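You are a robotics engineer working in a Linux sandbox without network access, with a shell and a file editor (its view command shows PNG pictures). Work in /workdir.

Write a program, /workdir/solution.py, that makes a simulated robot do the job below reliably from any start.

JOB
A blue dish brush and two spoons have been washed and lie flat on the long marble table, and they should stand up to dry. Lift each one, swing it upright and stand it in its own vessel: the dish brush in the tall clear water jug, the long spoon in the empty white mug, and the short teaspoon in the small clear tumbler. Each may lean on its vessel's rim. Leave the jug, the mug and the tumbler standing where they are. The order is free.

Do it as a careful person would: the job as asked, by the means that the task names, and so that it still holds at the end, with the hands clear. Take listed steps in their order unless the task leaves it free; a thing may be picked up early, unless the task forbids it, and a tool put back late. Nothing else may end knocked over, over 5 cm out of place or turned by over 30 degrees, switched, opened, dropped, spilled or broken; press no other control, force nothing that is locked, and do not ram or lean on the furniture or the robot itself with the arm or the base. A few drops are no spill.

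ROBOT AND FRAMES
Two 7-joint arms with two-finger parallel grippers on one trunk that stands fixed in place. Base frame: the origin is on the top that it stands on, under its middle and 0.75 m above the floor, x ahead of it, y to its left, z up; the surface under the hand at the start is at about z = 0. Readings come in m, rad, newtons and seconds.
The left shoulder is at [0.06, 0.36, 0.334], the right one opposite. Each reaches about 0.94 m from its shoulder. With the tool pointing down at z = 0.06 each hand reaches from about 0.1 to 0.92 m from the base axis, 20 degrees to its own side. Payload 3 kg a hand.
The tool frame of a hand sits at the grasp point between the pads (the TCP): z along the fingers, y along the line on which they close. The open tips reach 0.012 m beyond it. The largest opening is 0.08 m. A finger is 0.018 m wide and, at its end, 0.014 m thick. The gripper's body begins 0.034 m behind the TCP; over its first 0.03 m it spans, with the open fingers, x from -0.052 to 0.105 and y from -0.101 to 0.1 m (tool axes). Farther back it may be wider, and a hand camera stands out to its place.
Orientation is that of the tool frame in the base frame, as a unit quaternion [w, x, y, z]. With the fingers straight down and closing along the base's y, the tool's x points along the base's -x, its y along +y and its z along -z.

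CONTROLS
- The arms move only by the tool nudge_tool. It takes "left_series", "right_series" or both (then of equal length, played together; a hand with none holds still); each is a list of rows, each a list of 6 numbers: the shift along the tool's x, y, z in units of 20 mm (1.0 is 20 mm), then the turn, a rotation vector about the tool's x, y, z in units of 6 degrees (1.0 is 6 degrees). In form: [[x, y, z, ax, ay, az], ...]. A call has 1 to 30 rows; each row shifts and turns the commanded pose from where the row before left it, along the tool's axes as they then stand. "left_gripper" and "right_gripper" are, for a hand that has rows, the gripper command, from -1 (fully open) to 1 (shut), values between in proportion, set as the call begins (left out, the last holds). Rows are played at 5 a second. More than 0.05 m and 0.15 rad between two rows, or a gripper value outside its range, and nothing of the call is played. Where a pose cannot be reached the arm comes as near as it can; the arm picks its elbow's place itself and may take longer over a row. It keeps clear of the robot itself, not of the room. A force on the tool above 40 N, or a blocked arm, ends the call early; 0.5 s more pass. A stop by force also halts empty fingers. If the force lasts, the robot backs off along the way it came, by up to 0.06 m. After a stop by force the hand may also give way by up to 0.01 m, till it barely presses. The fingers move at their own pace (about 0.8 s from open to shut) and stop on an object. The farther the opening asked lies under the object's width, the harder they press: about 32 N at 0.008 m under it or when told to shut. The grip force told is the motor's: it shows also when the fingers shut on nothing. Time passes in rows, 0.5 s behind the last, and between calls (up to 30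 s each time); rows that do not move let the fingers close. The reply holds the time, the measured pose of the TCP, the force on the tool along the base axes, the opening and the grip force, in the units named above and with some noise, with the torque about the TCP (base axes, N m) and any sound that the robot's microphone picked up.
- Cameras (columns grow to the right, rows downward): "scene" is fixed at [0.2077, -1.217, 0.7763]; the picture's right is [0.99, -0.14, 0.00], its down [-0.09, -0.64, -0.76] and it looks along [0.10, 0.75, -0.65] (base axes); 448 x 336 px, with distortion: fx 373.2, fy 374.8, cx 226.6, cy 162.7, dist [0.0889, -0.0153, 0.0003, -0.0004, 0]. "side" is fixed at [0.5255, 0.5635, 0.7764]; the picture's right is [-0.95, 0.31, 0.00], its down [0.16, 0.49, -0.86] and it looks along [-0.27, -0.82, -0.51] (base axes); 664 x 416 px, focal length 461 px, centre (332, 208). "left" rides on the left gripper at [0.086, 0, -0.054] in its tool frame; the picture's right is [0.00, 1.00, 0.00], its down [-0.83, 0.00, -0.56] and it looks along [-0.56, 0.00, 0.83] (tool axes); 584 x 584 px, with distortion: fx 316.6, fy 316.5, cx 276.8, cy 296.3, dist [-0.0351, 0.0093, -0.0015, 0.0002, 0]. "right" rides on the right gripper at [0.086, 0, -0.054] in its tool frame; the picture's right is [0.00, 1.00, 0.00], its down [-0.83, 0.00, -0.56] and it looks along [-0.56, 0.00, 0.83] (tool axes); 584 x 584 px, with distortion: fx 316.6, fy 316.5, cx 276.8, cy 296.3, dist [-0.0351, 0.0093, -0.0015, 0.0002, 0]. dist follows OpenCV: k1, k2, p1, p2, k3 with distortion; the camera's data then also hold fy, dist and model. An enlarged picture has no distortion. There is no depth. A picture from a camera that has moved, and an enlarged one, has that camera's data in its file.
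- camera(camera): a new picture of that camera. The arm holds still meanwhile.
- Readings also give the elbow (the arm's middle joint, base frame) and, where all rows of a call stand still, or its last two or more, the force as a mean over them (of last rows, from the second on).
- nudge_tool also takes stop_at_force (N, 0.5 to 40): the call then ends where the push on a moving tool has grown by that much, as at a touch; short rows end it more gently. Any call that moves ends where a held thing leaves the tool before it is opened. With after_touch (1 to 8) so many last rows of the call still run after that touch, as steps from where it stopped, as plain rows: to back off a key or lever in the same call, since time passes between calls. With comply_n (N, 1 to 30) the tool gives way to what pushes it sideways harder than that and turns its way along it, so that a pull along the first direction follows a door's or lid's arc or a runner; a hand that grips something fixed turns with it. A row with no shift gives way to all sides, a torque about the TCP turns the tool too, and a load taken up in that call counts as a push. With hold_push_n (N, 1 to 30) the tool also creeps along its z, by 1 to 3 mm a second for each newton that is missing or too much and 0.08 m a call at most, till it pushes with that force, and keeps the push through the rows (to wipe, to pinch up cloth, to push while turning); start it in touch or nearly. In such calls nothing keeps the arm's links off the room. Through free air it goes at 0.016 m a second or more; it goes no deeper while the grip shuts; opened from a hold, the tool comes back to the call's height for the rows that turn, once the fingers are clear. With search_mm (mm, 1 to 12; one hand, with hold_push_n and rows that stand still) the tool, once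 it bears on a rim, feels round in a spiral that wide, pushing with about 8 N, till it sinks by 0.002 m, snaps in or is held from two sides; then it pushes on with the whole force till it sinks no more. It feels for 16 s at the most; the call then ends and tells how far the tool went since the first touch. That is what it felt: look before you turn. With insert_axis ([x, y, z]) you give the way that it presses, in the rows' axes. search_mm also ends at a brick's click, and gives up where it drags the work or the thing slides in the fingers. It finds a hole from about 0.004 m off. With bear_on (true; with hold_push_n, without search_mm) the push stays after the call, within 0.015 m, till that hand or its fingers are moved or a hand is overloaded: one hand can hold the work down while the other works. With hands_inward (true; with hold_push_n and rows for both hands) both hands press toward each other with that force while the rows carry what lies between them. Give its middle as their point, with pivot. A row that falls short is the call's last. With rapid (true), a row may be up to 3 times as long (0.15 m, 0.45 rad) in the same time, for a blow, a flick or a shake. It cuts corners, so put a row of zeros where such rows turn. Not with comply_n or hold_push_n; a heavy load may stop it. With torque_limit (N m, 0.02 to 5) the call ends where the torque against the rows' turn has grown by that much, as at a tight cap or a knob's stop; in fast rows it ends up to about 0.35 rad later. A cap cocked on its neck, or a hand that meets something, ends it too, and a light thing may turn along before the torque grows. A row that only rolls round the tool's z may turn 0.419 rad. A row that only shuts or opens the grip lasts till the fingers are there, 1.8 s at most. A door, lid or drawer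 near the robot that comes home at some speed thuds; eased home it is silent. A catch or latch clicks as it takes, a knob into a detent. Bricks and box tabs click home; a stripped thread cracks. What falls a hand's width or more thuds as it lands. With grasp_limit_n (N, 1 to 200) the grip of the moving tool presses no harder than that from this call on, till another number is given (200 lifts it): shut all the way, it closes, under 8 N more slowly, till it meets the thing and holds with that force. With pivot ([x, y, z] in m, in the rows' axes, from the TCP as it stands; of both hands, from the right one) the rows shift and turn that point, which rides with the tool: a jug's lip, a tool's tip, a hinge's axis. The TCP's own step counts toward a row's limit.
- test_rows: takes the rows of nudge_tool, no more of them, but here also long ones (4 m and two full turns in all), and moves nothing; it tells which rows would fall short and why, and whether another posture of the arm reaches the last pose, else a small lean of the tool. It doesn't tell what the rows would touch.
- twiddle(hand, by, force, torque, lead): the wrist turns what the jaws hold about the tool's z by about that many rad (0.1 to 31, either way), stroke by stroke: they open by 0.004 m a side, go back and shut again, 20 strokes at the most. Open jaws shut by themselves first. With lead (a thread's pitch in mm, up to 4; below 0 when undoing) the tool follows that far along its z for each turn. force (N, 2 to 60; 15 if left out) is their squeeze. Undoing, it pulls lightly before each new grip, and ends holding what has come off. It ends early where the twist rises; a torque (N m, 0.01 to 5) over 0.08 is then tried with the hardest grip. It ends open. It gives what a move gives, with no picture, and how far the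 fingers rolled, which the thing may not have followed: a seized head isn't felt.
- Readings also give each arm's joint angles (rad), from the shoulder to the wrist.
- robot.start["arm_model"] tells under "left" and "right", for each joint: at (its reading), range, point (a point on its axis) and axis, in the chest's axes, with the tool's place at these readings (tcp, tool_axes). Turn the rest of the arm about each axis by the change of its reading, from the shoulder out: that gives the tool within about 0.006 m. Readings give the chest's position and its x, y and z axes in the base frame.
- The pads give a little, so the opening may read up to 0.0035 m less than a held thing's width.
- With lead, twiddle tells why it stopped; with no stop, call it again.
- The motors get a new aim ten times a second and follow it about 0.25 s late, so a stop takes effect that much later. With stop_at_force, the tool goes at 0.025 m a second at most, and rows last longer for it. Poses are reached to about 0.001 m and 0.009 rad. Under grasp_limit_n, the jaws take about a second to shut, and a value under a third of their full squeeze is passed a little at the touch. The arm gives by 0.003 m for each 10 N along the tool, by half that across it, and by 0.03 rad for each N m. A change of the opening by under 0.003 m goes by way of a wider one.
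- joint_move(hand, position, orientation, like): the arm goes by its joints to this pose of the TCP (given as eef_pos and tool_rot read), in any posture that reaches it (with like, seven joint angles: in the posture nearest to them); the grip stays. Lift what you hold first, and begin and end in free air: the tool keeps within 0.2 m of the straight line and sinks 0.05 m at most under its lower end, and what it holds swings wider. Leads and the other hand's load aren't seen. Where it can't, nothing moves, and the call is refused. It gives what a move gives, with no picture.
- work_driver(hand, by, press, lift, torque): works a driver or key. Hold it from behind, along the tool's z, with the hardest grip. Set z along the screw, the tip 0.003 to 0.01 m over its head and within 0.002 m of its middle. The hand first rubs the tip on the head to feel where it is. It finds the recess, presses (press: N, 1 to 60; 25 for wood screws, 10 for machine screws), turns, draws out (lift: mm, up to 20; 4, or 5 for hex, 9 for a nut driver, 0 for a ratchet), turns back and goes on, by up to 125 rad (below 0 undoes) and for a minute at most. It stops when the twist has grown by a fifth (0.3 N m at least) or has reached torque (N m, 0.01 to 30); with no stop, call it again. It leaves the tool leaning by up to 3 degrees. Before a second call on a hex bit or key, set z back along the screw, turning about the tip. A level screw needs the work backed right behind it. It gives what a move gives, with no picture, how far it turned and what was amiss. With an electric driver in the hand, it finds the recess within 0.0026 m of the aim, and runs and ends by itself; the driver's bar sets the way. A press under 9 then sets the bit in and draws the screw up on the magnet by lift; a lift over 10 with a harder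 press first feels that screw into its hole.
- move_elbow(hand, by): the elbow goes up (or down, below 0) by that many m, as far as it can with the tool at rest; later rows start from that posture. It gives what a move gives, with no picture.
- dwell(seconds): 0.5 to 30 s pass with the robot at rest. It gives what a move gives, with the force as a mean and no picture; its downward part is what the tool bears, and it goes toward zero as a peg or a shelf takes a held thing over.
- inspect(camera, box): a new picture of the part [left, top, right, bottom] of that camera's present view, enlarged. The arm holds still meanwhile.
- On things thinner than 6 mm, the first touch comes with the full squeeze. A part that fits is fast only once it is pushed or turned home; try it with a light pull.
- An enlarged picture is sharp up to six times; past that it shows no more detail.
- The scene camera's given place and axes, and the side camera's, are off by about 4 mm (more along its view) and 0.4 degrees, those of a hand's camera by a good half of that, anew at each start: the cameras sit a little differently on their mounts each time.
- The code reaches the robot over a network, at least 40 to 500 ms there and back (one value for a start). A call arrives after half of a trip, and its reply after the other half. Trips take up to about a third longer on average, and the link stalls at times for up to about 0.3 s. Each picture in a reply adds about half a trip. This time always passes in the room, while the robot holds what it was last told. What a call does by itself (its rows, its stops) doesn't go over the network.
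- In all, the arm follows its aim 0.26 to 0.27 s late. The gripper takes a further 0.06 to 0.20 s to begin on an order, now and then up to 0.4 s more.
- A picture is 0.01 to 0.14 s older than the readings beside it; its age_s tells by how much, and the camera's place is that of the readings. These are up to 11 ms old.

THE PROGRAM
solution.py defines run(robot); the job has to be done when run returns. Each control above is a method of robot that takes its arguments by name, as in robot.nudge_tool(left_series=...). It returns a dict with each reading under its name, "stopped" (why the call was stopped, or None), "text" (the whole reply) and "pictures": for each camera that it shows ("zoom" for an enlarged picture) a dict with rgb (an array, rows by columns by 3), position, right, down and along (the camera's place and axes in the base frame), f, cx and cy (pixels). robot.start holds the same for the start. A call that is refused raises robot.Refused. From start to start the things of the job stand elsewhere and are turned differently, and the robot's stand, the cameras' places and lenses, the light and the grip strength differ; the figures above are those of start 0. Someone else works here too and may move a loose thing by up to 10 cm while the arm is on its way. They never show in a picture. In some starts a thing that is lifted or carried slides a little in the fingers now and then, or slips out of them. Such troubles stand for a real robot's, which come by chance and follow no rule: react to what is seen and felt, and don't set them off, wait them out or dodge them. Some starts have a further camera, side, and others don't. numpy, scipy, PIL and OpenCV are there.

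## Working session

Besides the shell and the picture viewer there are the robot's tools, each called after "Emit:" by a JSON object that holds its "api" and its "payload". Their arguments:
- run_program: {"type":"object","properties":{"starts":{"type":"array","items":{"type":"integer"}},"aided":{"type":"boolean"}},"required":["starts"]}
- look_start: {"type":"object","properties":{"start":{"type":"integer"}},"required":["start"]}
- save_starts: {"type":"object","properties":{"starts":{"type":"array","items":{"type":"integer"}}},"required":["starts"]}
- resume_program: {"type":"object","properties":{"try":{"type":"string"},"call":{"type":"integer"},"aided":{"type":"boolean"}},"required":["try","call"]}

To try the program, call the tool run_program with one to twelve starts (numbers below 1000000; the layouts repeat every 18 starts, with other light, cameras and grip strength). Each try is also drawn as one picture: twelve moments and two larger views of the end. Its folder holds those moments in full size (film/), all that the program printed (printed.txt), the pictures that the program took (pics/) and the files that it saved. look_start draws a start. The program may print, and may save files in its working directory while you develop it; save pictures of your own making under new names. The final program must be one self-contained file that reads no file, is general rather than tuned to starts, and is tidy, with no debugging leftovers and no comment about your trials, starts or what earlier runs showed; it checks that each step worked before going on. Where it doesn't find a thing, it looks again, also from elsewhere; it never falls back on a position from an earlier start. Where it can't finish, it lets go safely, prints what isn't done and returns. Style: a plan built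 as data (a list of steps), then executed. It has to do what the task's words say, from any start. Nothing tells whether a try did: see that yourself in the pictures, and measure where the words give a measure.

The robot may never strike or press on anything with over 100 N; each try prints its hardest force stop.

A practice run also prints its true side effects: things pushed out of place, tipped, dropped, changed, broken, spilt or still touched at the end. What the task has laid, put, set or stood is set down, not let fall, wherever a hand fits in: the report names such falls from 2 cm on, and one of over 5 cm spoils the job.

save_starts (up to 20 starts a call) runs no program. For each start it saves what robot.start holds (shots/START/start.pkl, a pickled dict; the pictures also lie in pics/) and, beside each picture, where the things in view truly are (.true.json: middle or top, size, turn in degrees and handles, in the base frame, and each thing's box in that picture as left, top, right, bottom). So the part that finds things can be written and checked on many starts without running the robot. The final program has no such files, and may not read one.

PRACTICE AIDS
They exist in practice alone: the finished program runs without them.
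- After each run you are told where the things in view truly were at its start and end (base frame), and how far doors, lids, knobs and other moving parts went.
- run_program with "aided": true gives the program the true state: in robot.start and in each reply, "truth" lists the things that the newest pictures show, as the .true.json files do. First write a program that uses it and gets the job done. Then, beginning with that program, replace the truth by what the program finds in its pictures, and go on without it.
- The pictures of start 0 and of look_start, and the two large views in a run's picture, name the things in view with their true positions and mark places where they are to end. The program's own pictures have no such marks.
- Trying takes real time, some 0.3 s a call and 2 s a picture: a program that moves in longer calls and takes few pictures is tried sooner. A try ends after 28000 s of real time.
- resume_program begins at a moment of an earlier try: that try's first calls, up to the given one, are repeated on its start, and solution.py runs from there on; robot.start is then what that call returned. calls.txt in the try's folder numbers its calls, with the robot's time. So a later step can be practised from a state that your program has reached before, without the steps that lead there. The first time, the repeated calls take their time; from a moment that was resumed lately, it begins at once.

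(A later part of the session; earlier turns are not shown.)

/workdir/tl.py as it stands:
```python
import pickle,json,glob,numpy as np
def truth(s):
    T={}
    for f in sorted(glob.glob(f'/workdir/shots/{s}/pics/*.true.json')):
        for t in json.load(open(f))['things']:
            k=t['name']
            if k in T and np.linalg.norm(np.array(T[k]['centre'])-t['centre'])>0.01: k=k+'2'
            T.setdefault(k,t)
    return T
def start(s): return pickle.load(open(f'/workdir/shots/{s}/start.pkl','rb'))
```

View /tmp/m0.png

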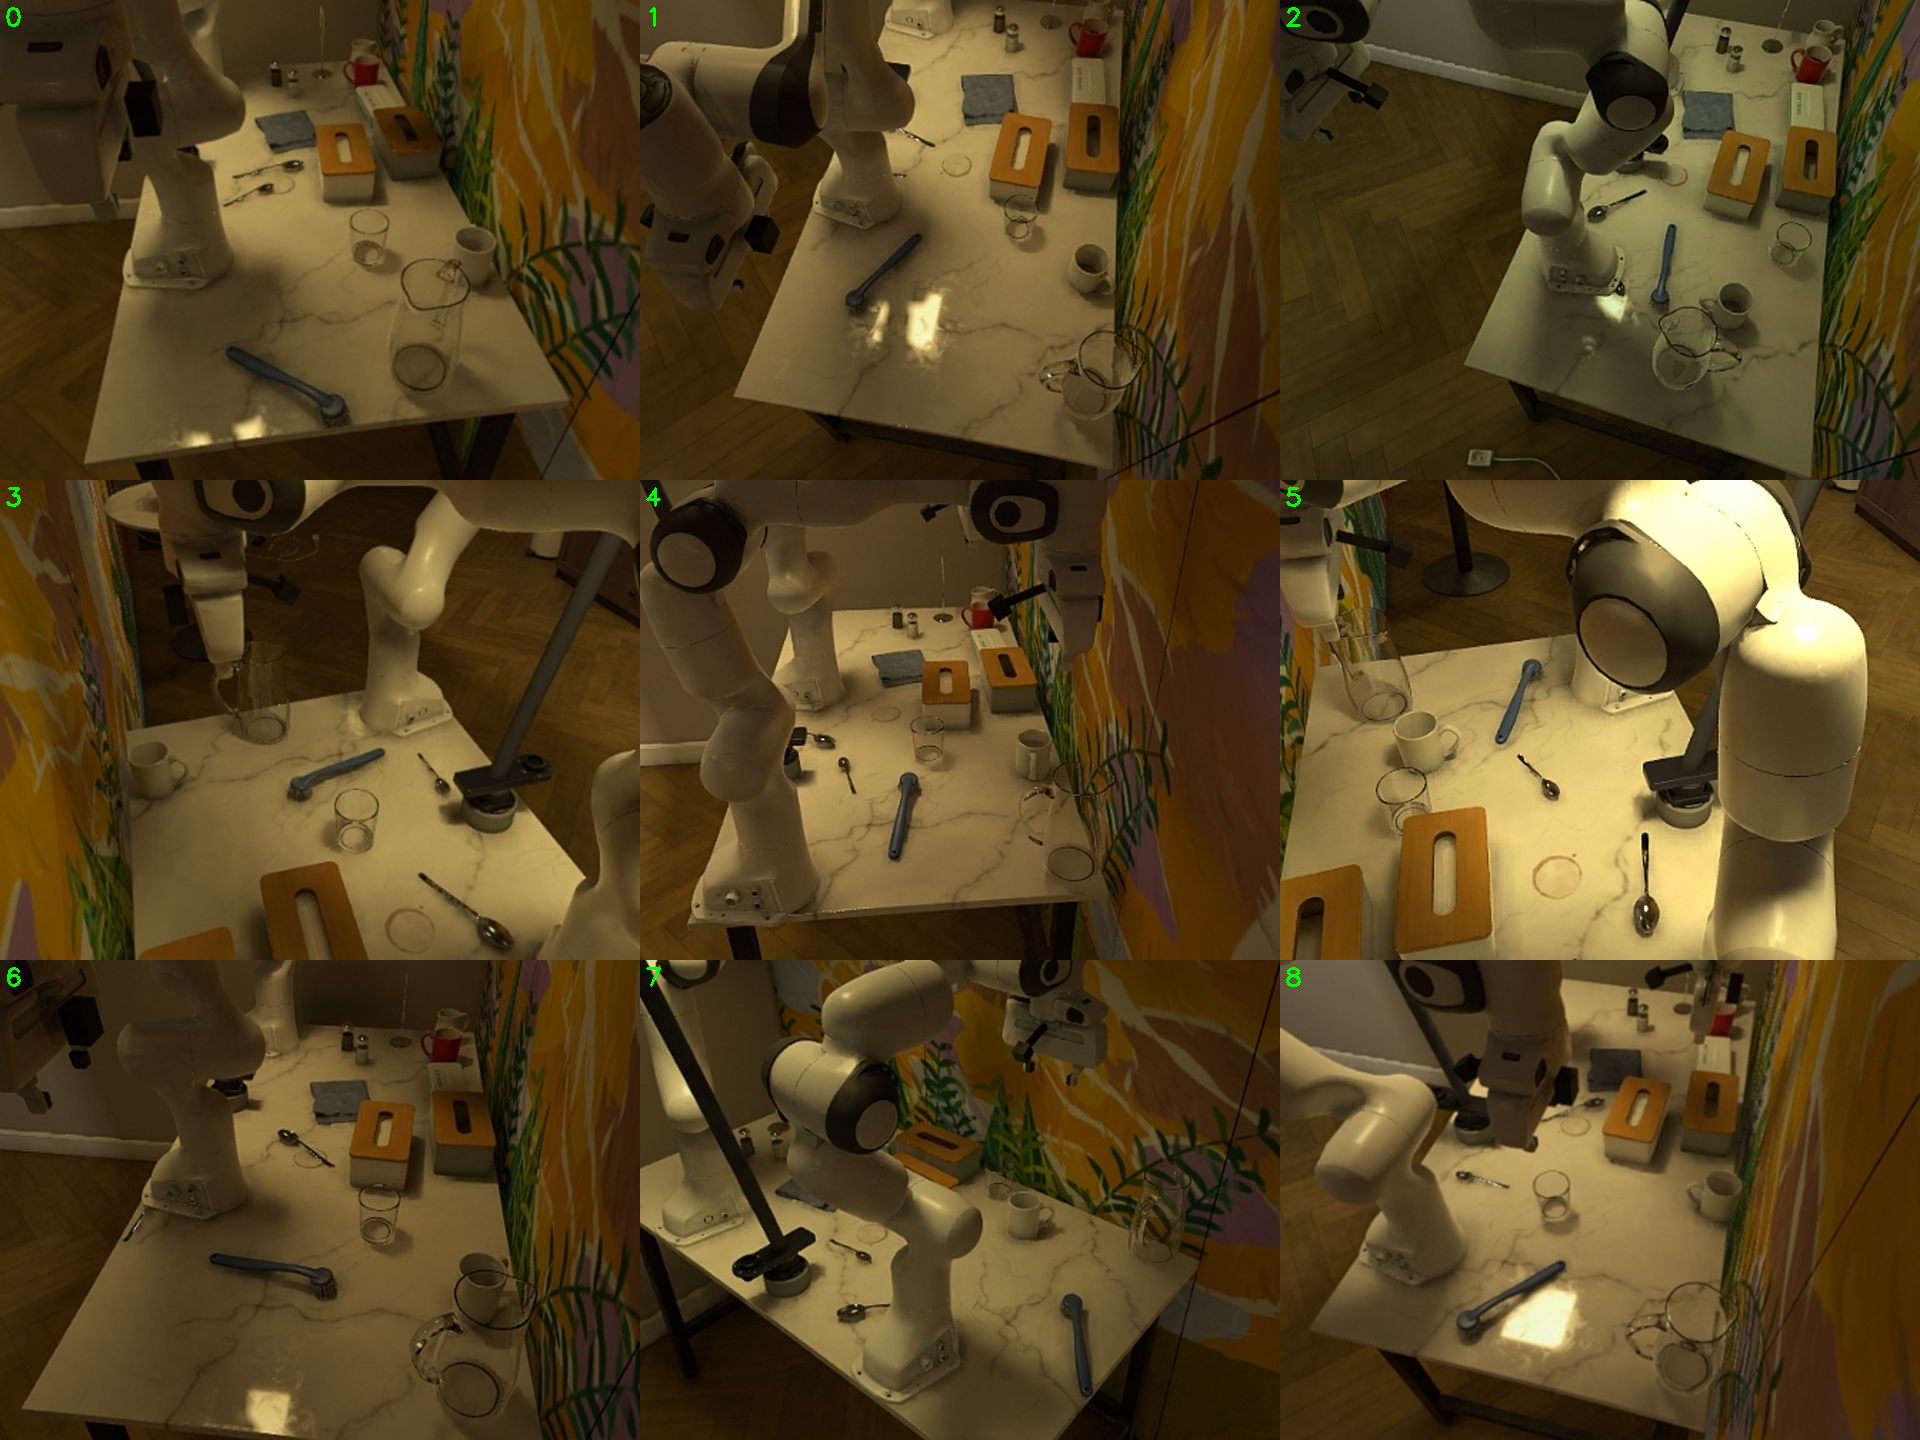

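View /tmp/m1.png

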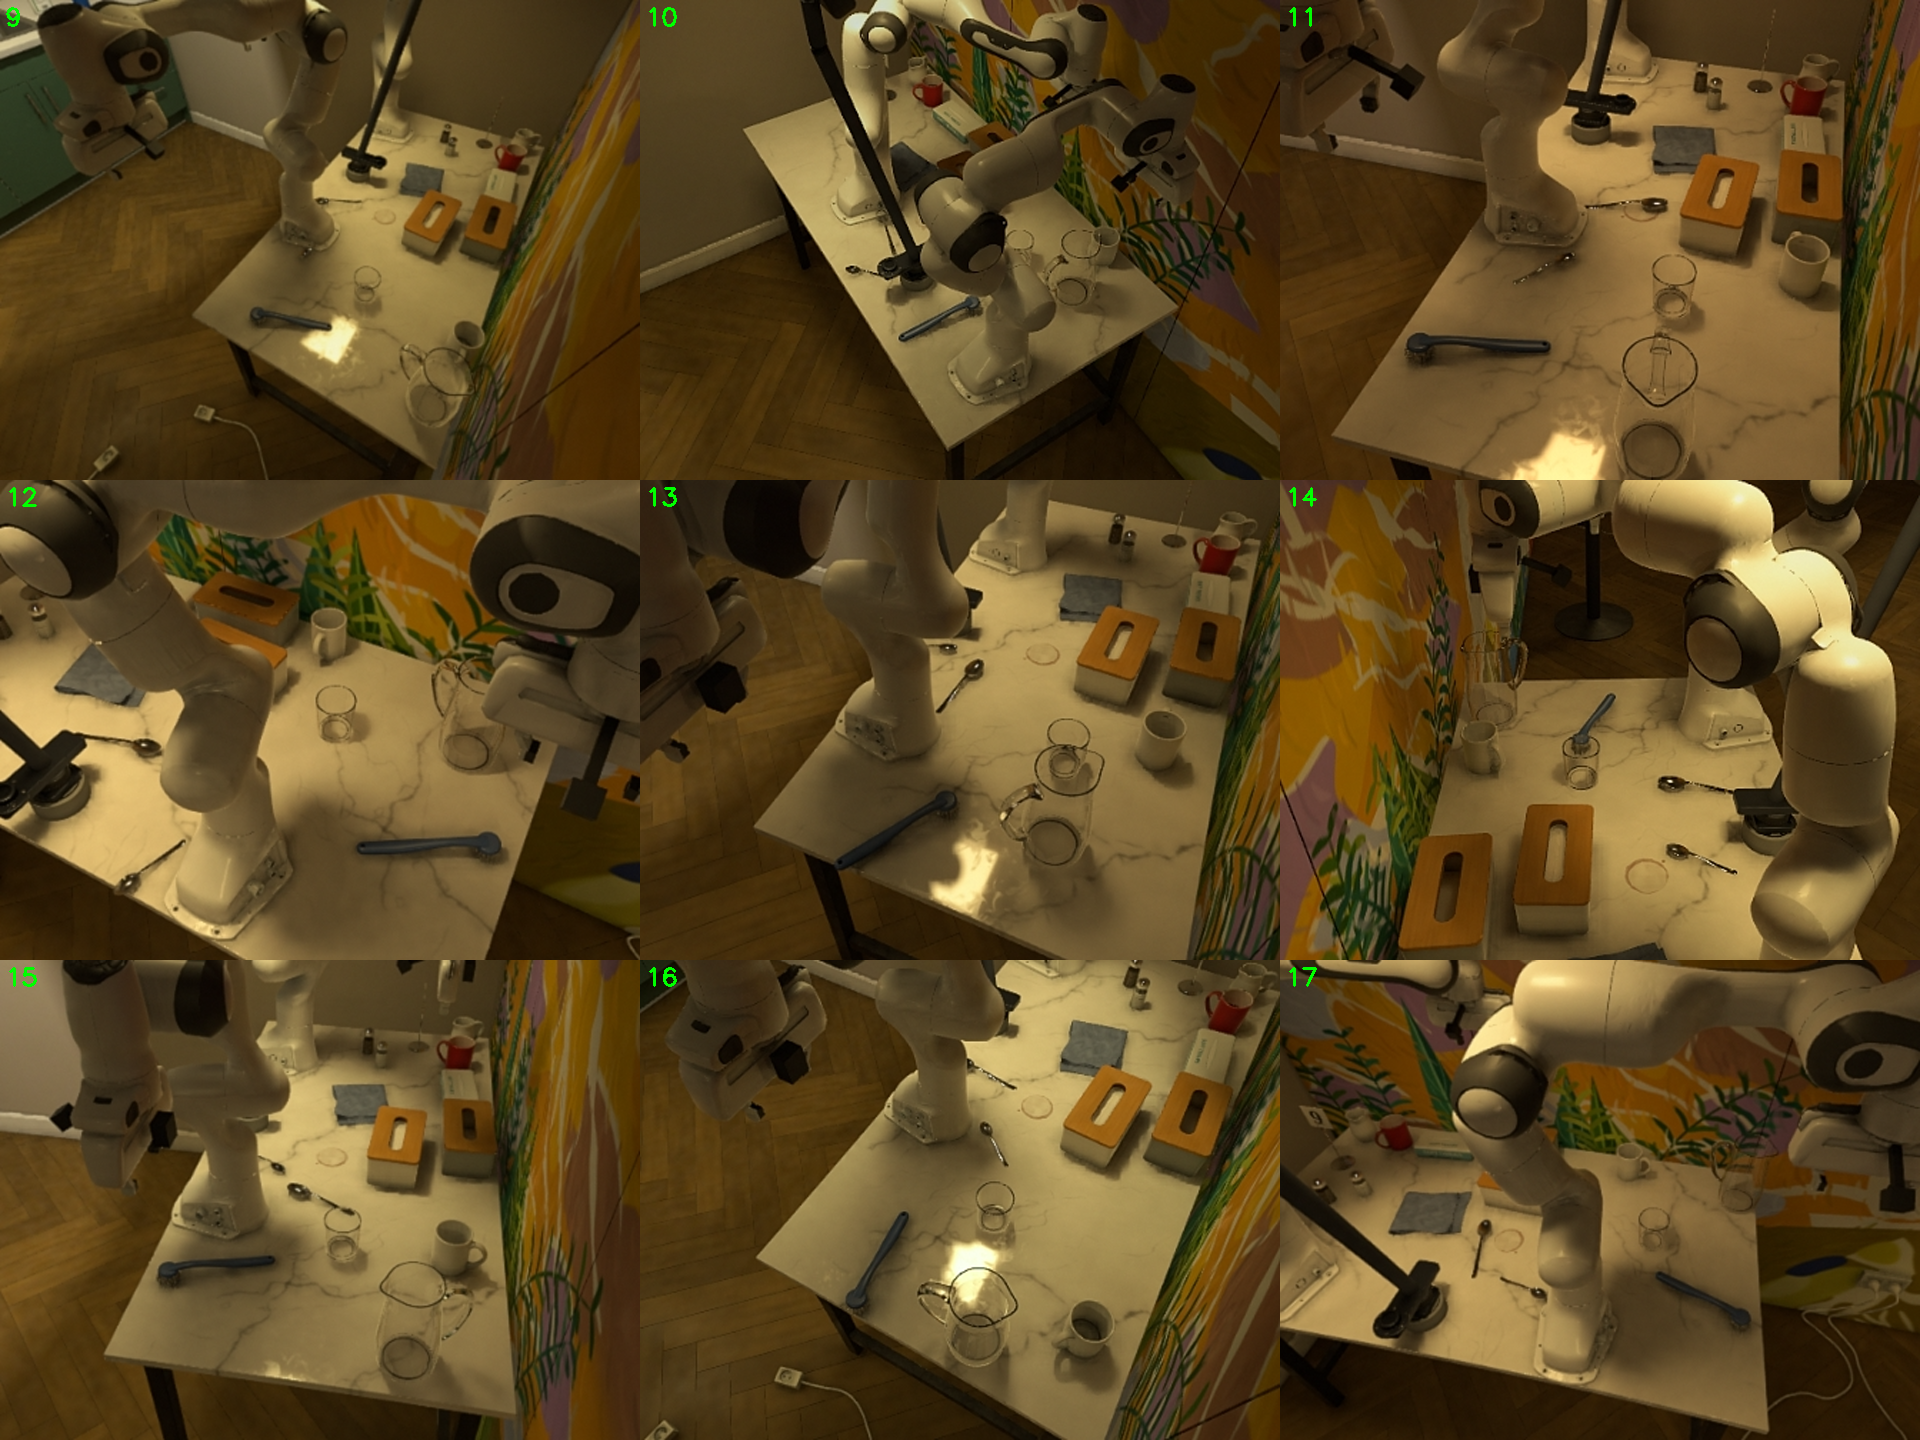

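```bash
cd /workdir; python3 -c "
from tl import *
import cv2
for g in range(2):
  ims=[]
  for s in range(9*g,9*g+9):
    im=start(s)['pictures']['side']['rgb'][...,::-1].copy(); cv2.putText(im,str(s),(5,25),0,0.8,(0,255,0),2); ims.append(im)
  cv2.imwrite(f'/tmp/m{g}.png',np.vstack([np.hstack(ims[i*3:i*3+3]) for i in range(3)]))
for s in range(18):
  S=start(s); print(s,S['pictures']['side']['position'],S['pictures']['side']['along'],S['left_joint angles'],S['right_joint angles'],S['chest position'])
"
```

```text
0 [0.5255 0.5635 0.7764] [-0.2668 -0.8161 -0.5126] [0.806, -0.061, 0.07, 1.785, 0.003, 1.417, 0.876] [-1.307, -0.443, -0.19, 2.096, -0.082, 1.484, -1.473] [0.0, 0.0001, 0.334]
1 [-0.3874 -0.4942  1.0656] [ 0.6452  0.1609 -0.7469] [0.52, 0.168, 0.332, 1.51, -0.054, 1.473, 0.852] [-1.428, -0.445, -0.099, 2.204, -0.044, 1.382, -1.51] [0.0, 0.0001, 0.3341]
2 [-0.2779 -0.3232  1.1206] [ 0.1679  0.6008 -0.7816] [-0.206, -0.691, -0.082, 2.25, -0.052, 1.583, -0.271] [0.595, 0.162, 0.082, 1.408, -0.014, 1.571, 0.675] [-0.0001, 0.0001, 0.334]
3 [ 0.3352 -0.866   0.8507] [ 0.0197  0.7461 -0.6655] [0.524, -0.086, 0.126, 1.798, 0.01, 1.429, 0.648] [0.04, -0.695, -0.086, 2.435, -0.056, 1.401, -0.017] [-0.0001, 0.0001, 0.3341]
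4 [0.4737 0.523  1.0064] [-0.2444 -0.6258 -0.7407] [0.318, -0.321, 0.148, 2.007, 0.047, 1.452, 0.454] [-0.075, -0.232, -0.023, 1.899, -0.005, 1.477, -0.098] [0.0001, 0.0001, 0.334]
5 [ 0.2231 -0.9251  0.8713] [ 0.1295  0.7156 -0.6864] [0.48, 0.12, 0.333, 1.644, -0.04, 1.384, 0.819] [-0.215, -0.552, -0.072, 2.152, -0.037, 1.541, -0.274] [0.0002, -0.0, 0.3341]
6 [-0.2497 -1.1222  0.8227] [ 0.5614  0.5908 -0.5795] [0.726, -0.11, 0.117, 1.869, 0.012, 1.381, 0.84] [-1.304, -0.44, -0.192, 2.068, -0.082, 1.506, -1.471] [-0.0002, -0.0002, 0.3338]
7 [0.3661 0.4148 0.9019] [-0.0469 -0.6658 -0.7446] [0.506, 0.023, 0.209, 1.548, -0.005, 1.571, 0.716] [-0.005, -0.782, -0.124, 2.306, -0.087, 1.614, -0.098] [0.0, -0.0001, 0.334]
8 [0.4543 0.877  1.1539] [-0.0662 -0.7442 -0.6646] [0.621, 0.194, 0.073, 1.585, -0.014, 1.365, 0.696] [0.033, -0.841, -0.065, 2.48, -0.049, 1.503, -0.007] [-0.0001, -0.0, 0.3343]
9 [-0.365  -0.4071  1.0141] [ 0.2972  0.6972 -0.6524] [-1.122, -0.435, -0.099, 2.086, -0.042, 1.491, -1.21] [0.782, -0.072, 0.089, 1.826, 0.007, 1.388, 0.869] [0.0, -0.0002, 0.334]
10 [ 0.36   -0.963   1.2161] [-0.0866  0.6717 -0.7358] [0.588, 0.077, 0.187, 1.717, -0.014, 1.349, 0.777] [-0.017, -0.705, -0.061, 2.332, -0.04, 1.513, -0.063] [-0.0, -0.0001, 0.3341]
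11 [-0.0378  2.0593  1.3241] [-0.0142 -0.8277 -0.5609] [-1.395, -0.442, -0.124, 2.121, -0.052, 1.459, -1.499] [0.658, 0.037, 0.082, 1.686, -0.003, 1.421, 0.74] [-0.0001, -0.0, 0.334]
12 [-0.8248 -1.0551  1.4225] [ 0.5965  0.443  -0.6693] [0.77, -0.066, 0.099, 1.747, 0.007, 1.461, 0.869] [-1.255, -0.452, -0.232, 2.126, -0.103, 1.457, -1.454] [0.0, 0.0002, 0.3341]
13 [-0.5481 -0.6615  1.2997] [ 0.6139  0.2536 -0.7476] [0.672, 0.037, 0.056, 1.557, -0.002, 1.548, 0.728] [-1.457, -0.443, -0.075, 2.204, -0.033, 1.381, -1.52] [-0.0001, -0.0003, 0.334]
14 [ 0.2567 -1.0213  0.773 ] [ 0.1991  0.7852 -0.5864] [0.712, 0.15, 0.11, 1.555, -0.017, 1.438, 0.824] [-0.356, -0.819, -0.099, 2.447, -0.073, 1.51, -0.421] [0.0001, -0.0001, 0.334]
15 [ 0.5393 -2.1589  1.5778] [-0.1135  0.7757 -0.6208] [0.714, 0.148, 0.11, 1.609, -0.016, 1.384, 0.826] [-1.307, -0.45, -0.194, 2.154, -0.086, 1.431, -1.471] [-0.0001, 0.0001, 0.334]
16 [-0.7609 -1.3753  1.3558] [ 0.5307  0.509  -0.6777] [0.668, 0.054, 0.086, 1.766, -0.005, 1.321, 0.754] [-1.346, -0.442, -0.161, 2.103, -0.07, 1.477, -1.485] [-0.0, -0.0002, 0.3341]
17 [ 0.4935 -1.0168  1.0153] [-0.2445  0.5095 -0.825 ] [0.571, 0.014, 0.155, 1.752, -0.002, 1.375, 0.726] [-1.396, -0.433, -0.12, 2.061, -0.051, 1.511, -1.503] [0.0, -0.0, 0.334]
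```

View /tmp/m0.png

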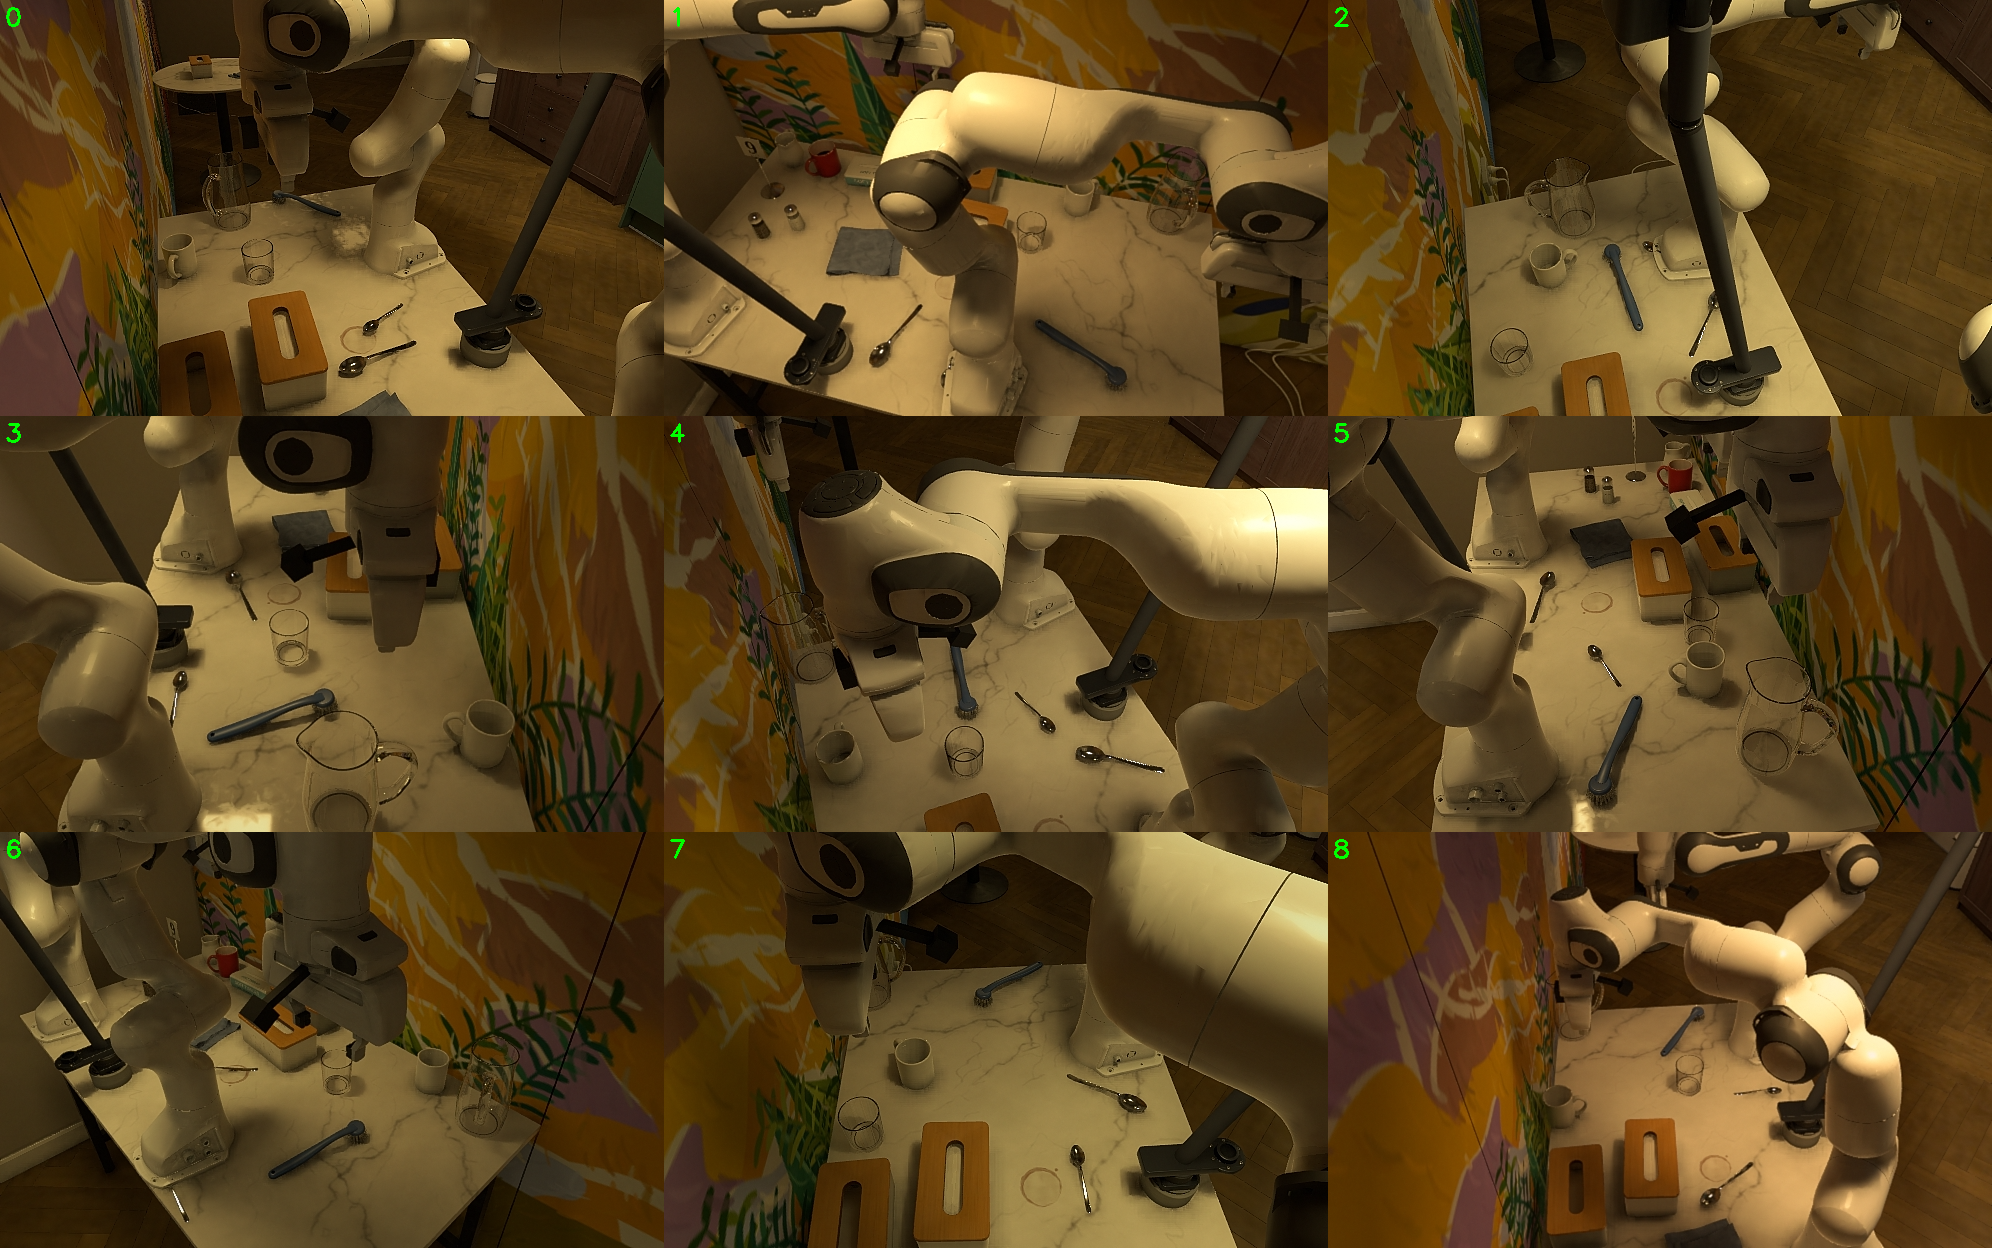

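View /tmp/m1.png

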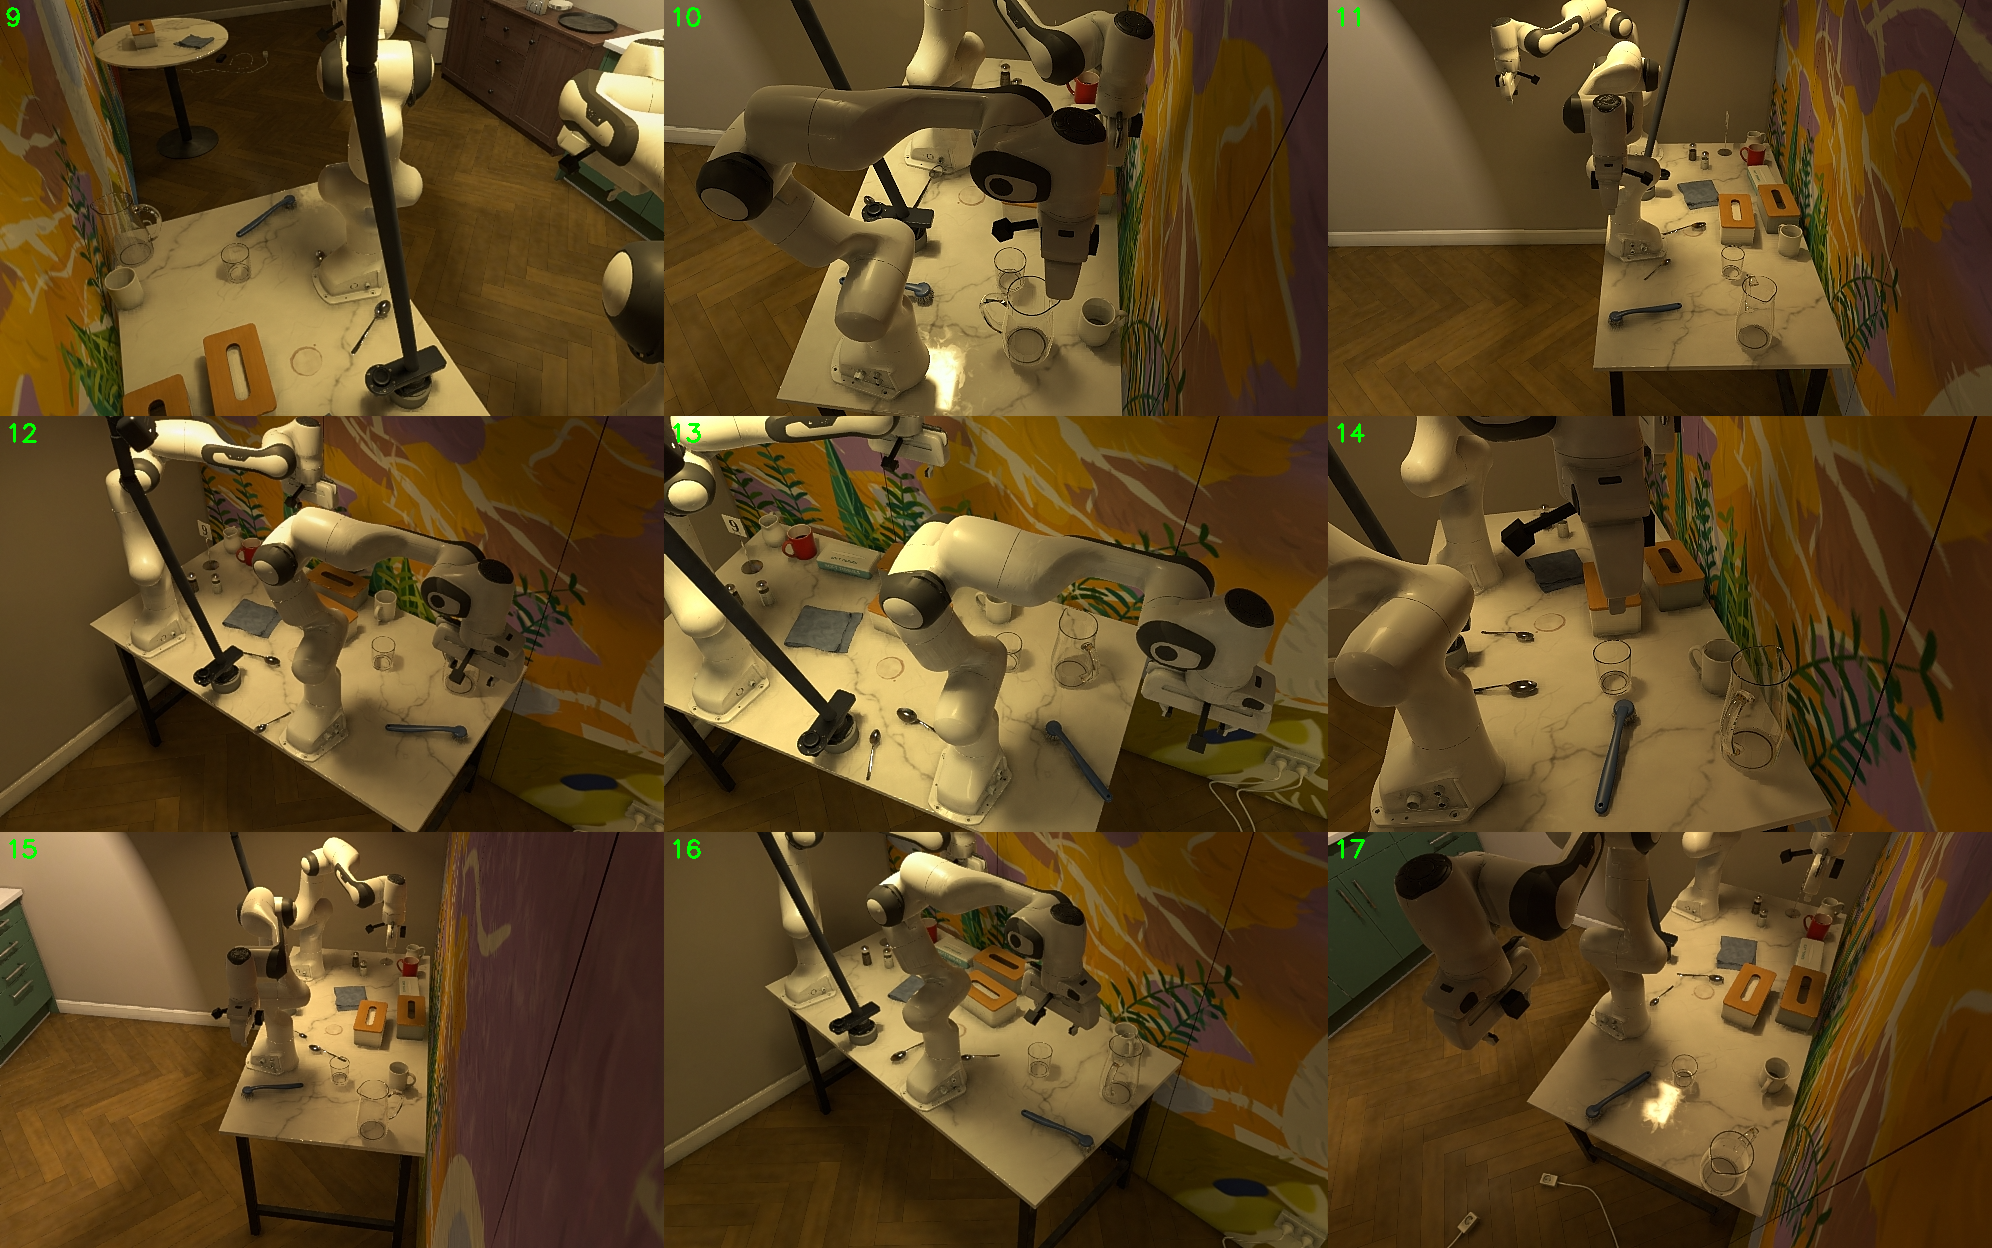

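```bash
mkdir -p /workdir/src; cd /workdir; cat > src/kin.py <<'E'
import numpy as np
from scipy.spatial.transform import Rotation

# ---------------------------------------------------------------- kinematics
SHOULDER = {'left': np.array([0.06, 0.36, 0.334]), 'right': np.array([0.06, -0.36, 0.334])}
UPPER, FORE, CRANK, WRIST, HAND = 0.316, 0.384, 0.0825, 0.088, 0.207
LINKS = [(0, 0, 0), (0, 0, -1), (0, UPPER, 1), (CRANK, 0, 1), (-CRANK, FORE, -1), (0, 0, 1), (WRIST, 0, 1)]
SIGN = {'left': np.array([-1, 1, -1, -1, -1, -1, -1.]), 'right': np.array([1, 1, 1, -1, 1, -1, 1.])}
ZERO = np.array([0, 0, 0, 0, 0, np.pi, 0])
LOW = np.array([-2.862, -1.727, -2.862, 0.105, -2.862, -0.575, -3.647])
HIGH = np.array([2.862, 1.727, 2.862, 3.036, 2.862, 3.124, 2.076])


def unit(v):
    v = np.asarray(v, float)
    return v / (np.linalg.norm(v, axis=-1, keepdims=True) + 1e-12)


def dot(a, b):
    return (a * b).sum(-1)


def link_frames(arm, q):
    """Axes (n, 8, 3, 3) and origins (n, 8, 3) of the seven links and the tool."""
    angle = np.atleast_2d(q) * SIGN[arm] + ZERO
    n = len(angle)
    x, y, z = (np.tile(e, (n, 1)) for e in np.eye(3))
    p = np.tile(SHOULDER[arm], (n, 1))
    axes, origins = np.empty((n, 8, 3, 3)), np.empty((n, 8, 3))
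    for i, (a, d, twist) in enumerate(LINKS):
        if twist:
            y, z = twist * z, -twist * y
        p = p + a * x + d * z
        c, s = np.cos(angle[:, i:i + 1]), np.sin(angle[:, i:i + 1])
        x, y = c * x + s * y, c * y - s * x
        axes[:, i], origins[:, i] = np.stack([x, y, z], -1), p
    axes[:, 7], origins[:, 7] = np.stack([-x, -y, z], -1), p + HAND * z
    return axes, origins


def tool_pose(arm, q):
    axes, origins = link_frames(arm, q)
    return axes[0, 7], origins[0, 7]


def postures(arm, rot, pos, rolls):
    """Joint angles (n, m, 4, 7) for n tool poses and m last-joint angles; NaN where there are none."""
    rot, pos = np.reshape(rot, (-1, 1, 1, 3, 3)), np.reshape(pos, (-1, 1, 1, 3))
    rolls = np.broadcast_to(rolls, (len(rot), np.shape(rolls)[-1]))[:, :, None]
    q7 = rolls * SIGN[arm][6]
    c7, s7 = np.cos(q7)[..., None], np.sin(q7)[..., None]
    x7, y7, z7 = -rot[..., 0], -rot[..., 1], rot[..., 2]
    x6, z6 = c7 * x7 - s7 * y7, s7 * x7 + c7 * y7
    reach = pos - HAND * z7 - WRIST * x6 - SHOULDER[arm]
    upper, fore = np.hypot(UPPER, CRANK), np.hypot(FORE, CRANK)
    with np.errstate(invalid='ignore', divide='ignore'):
        inner = np.arccos((upper ** 2 + fore ** 2 - dot(reach, reach)) / (2 * upper * fore))
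        q4 = inner + np.arctan2(UPPER, CRANK) + np.arctan2(FORE, CRANK) - 2 * np.pi
        c4, s4 = np.cos(q4), np.sin(q4)
        along, across = FORE + UPPER * c4 - CRANK * s4, CRANK * c4 + UPPER * s4 - CRANK
        u, v = dot(reach, x6), -dot(reach, z7)
        q6 = np.arctan2(u, v) + np.array([1, 1, -1, -1]) * np.arccos(along / np.hypot(u, v))
        c6, s6 = np.cos(q6)[..., None], np.sin(q6)[..., None]
        z5, x5 = s6 * x6 - c6 * z7, c6 * x6 + s6 * z7
        x4 = (reach - along[..., None] * z5) / across[..., None]
        z4 = np.cross(x4, z5)
        q5 = np.arctan2(-dot(x5, z4), dot(x5, x4))
        x3, z3 = c4[..., None] * x4 - s4[..., None] * z5, s4[..., None] * x4 + c4[..., None] * z5
        flip = np.array([1, -1, 1, -1])
        q1 = np.arctan2(flip * z3[..., 1], flip * z3[..., 0])
        q2 = flip * np.arccos(np.clip(z3[..., 2], -1, 1))
        z2 = np.stack([-np.sin(q1), np.cos(q1), 0 * q1], -1)
        q3 = np.arctan2(dot(x3, z2), dot(x3, np.cross(z2, z3)))
        q = (np.stack(np.broadcast_arrays(q1, q2, q3, q4, q5, q6, q7), -1) - ZERO) * SIGN[arm]
        middle = (LOW + HIGH) / 2
        q = (q - middle + np.pi) % (2 * np.pi) - np.pi + middle
        q[~((q >= LOW) & (q <= HIGH)).all(-1)] = np.nan
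    return q
E
python3 -c "
import sys; sys.path.insert(0,'src')
from kin import *; from tl import *
np.set_printoptions(precision=4,suppress=True)
for s in (0,1,2,9):
  S=start(s)
  for a in ('left','right'):
    q=np.array(S['arm_model'][a]['at']); R,p=tool_pose(a,q); print(p-S[a+'_eef_pos'],Rotation.from_matrix(R).as_quat(), link_frames(a,q)[1][0,3]-S[a+'_elbow'])
rng=np.random.default_rng(0)
for a in ('left','right'):
  q=rng.uniform(LOW,HIGH,(2000,7)); A,O=link_frames(a,q); Q=postures(a,A[:,7],O[:,7],q[:,6:7])
  e=np.nan_to_num(np.abs(Q[:,0]-q[:,None]).max(-1),nan=9).min(-1); print((e<1e-5).mean(), q[e>1e-5][:,3].max())
"; cat shots/0/pics/000_left.json
```

```text
[-0.0001 -0.0001 -0.0001] [0. 1. 0. 0.] [-0.0028  0.0003 -0.0007]
[-0.0001  0.      0.0001] [ 0.      1.      0.0001 -0.    ] [-0.0022  0.0006  0.0023]
[-0.     -0.      0.0002] [ 0.      1.     -0.0001  0.0001] [ 0.0011 -0.0027 -0.0018]
[ 0.0001 -0.0001  0.0001] [-0.      1.     -0.0001  0.    ] [-0.0038 -0.001  -0.0003]
[ 0.0001 -0.0001  0.0002] [-0.0002  1.      0.0001 -0.0001] [-0.0004  0.0006  0.0011]
[ 0.     -0.0003 -0.    ] [-0.0002  1.      0.0001 -0.    ] [-0.     -0.0016  0.002 ]
[ 0.0001 -0.     -0.    ] [-0.0001  1.      0.     -0.0002] [-0.0005  0.0025 -0.0013]
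[-0.0001 -0.     -0.0001] [ 0.  1. -0. -0.] [ 0.0004 -0.0015  0.0018]
0.864 0.46680908115723563
0.873 0.466905536754751
{"position": [0.3204, -0.0568, 0.5246], "right": [-0.0008, 1.0, 0.0005], "down": [0.8274, 0.0004, 0.5615], "along": [0.5615, 0.0008, -0.8274], "f": 316.6, "cx": 276.8, "cy": 296.3, "fy": 316.5, "dist": [-0.0351, 0.0093, -0.0015, 0.0002, 0], "model": "radial", "age_s": 0.038}
```

```bash
cd /workdir; cat > src/exp1.py <<'E'
import pickle, time, os
np.set_printoptions(precision=3,suppress=True,linewidth=200)
CAM_P=np.array([0.086,0,-0.054]); CAM_R=np.array([[0,1,0],[-0.8275,0,-0.5613],[-0.5613,0,0.8275]]).T
def look_pose(eye,target,down):
    z=unit(np.array(target)-eye); y=unit(np.array(down)-dot(np.array(down),z)*z); C=np.stack([np.cross(y,z),y,z],1)
    R=C@CAM_R.T
    return R,np.array(eye)-R@CAM_P
def quat(R): return np.roll(Rotation.from_matrix(R).as_quat(),1).tolist()
def near(arm,R,p,q0):
    Q=postures(arm,R,p,np.linspace(LOW[6],HIGH[6],200)).reshape(-1,7); Q=Q[~np.isnan(Q[:,0])]
    return Q[np.argmin(((Q-q0)**2).sum(1))]
def run(robot):
    print(os.getcwd(),os.listdir('.'),[a for a in dir(robot) if not a.startswith('_')])
    q=np.array(robot.start['right_joint angles'])
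    pics=[]
    for eye,tg,dn in [((0.3,-0.7,0.5),(0.3,-0.7,0),(0.5,-1,0)),((0.45,-0.6,0.5),(0.45,-0.6,0),(1,-1,0)),((0.42,-0.35,0.5),(0.42,-0.35,0),(1,0,0)),((0.3,-0.15,0.45),(0.2,-0.15,0),(1,1,0))]:
        R,p=look_pose(np.array(eye),tg,dn); q=near('right',R,p,q)
        t=time.time()
        r=robot.joint_move(hand='right',position=p.tolist(),orientation=quat(R),like=q.tolist())
        print('want',q,p,'\n got',r['right_joint angles'],r['right_eef_pos'],r['time'],r['stopped'],time.time()-t)
        t=time.time();r2=robot.camera(camera='right'); print(time.time()-t); pics.append(r2['pictures'])
    print(r['text']); print(r2['text'], r2.keys())
    t=time.time();r=robot.inspect(camera='right',box=[150,100,400,350]); print(time.time()-t,r['text'],{k:{a:(b if a!='rgb' else b.shape) for a,b in v.items()} for k,v in r['pictures'].items()})
    t=time.time();r=robot.nudge_tool(right_series=[[0,0,1,0,0,0]]*3); print(time.time()-t,r['text'],list(r['pictures']))
    t=time.time();r=robot.test_rows(right_series=[[0,0,1,0,0,0]]*3); print(time.time()-t,r['text'],list(r))
    t=time.time();r=robot.test_rows(right_series=[[5,0,3,0,0,0]]*4); print(time.time()-t,r['text'],list(r))
    pickle.dump(pics,open('pics.pkl','wb'))
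E
cat src/kin.py src/exp1.py > solution.py
```

```text
(no output)
```

Emit:
{"api": "run_program", "payload": {"starts": [1]}}

```text
start 1: the program crashed; ended at 7 s after 7 calls; force stops 0; side effects: none; picture: runs/002_start1/film.png
truly, at the start (base frame, m): dish brush middle [0.141, -0.559, 0.02], turned -116.0 degrees; water jug middle [0.588, -0.756, 0.105], turned -164.0 degrees; spoon middle [0.085, -0.131, 0.009], turned 163.0 degrees; mug middle [0.611, -0.503, 0.048], turned -41.0 degrees; teaspoon middle [0.054, -0.277, 0.007], turned -176.0 degrees; tumbler middle [0.431, -0.384, 0.046], turned 12.0 degrees; bamboo lid middle [0.585, -0.13, 0.085], turned -88.0 degrees; bamboo lid middle [0.41, -0.2, 0.085], turned -93.0 degrees; tissue middle [0.407, -0.2, 0.068]
truly, at the end (base frame, m): dish brush middle [0.141, -0.559, 0.02], turned -116.0 degrees; water jug middle [0.588, -0.756, 0.105], turned -164.0 degrees; spoon middle [0.085, -0.131, 0.009], turned 163.0 degrees; mug middle [0.611, -0.503, 0.048], turned -41.0 degrees; teaspoon middle [0.054, -0.277, 0.007], turned -176.0 degrees; tumbler middle [0.431, -0.384, 0.046], turned 12.0 degrees; bamboo lid middle [0.41, -0.2, 0.085], turned -93.0 degrees; tissue middle [0.407, -0.2, 0.068]; bamboo lid middle [0.585, -0.13, 0.085], turned -88.0 degrees; tissue box middle [0.41, -0.2, 0.041], turned -93.0 degrees
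/workdir/runs/002_start1 ['.link', 'solution.py', 'printed.txt', 'pics'] ['Refused', 'start']
want [-1.186  0.08   0.193  1.745  0.054  1.912  0.12 ] [ 0.318 -0.737  0.407] 
 got [-1.157, 0.079, 0.162, 1.742, 0.058, 1.915, 0.119] [0.3187, -0.7369, 0.4076] 3.1 None 2.436566114425659
1.3695647716522217
want [-0.967  0.223  0.396  1.575  0.047  1.944  0.235] [ 0.479 -0.629  0.407] 
 got [-0.906, 0.216, 0.323, 1.576, 0.059, 1.943, 0.223] [0.4782, -0.6298, 0.4067] 5.1 None 1.3125154972076416
1.5506532192230225
want [-0.773 -0.131  0.751  1.948  0.062  1.885 -0.052] [ 0.461 -0.35   0.407] 
 got [-0.719, -0.127, 0.702, 1.951, 0.056, 1.883, -0.045] [0.4604, -0.3504, 0.4072] 6.8 None 1.5584609508514404
1.4412364959716797
Traceback (most recent call last):
  File "solution.py", line 97, in run
    r=robot.joint_move(hand='right',position=p.tolist(),orientation=quat(R),like=q.tolist())
Refused: it found no way there; nothing moved
```

```bash
cd /workdir; ls runs/002_start1 runs/002_start1/pics; cat runs/002_start1/calls.txt; python3 -c "
exec(open('solution.py').read())
R,p=look_pose(np.array((0.3,-0.15,0.45)),(0.2,-0.15,0),(1,1,0)); q=near('right',R,p,np.array([-0.773,-0.131,0.751,1.948,0.062,1.885,-0.052])); print(q,link_frames('right',q)[1],R)
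"
```

```text
runs/002_start1:
calls.txt
film
film.png
pics
printed.txt
solution.py

runs/002_start1/pics:
000_left.json
000_left.png
000_right.json
000_right.png
000_scene.json
000_scene.png
000_side.json
000_side.png
002_right.json
002_right.png
005_right.json
005_right.png
007_right.json
007_right.png
1 3.1 s joint_move
2 3.2 s camera
3 5.1 s joint_move
4 5.2 s camera
5 6.8 s joint_move
6 6.9 s camera
[-0.375 -0.26   1.026  2.149  0.18   1.902 -0.311] [[[ 0.06  -0.36   0.334]
  [ 0.06  -0.36   0.334]
  [-0.016 -0.33   0.639]
  [ 0.049 -0.28   0.65 ]
  [ 0.368 -0.068  0.563]
  [ 0.368 -0.068  0.563]
  [ 0.424 -0.038  0.503]
  [ 0.308 -0.121  0.353]]] [[-0.443 -0.699 -0.562]
 [-0.592  0.699 -0.402]
 [ 0.673  0.155 -0.723]]
```

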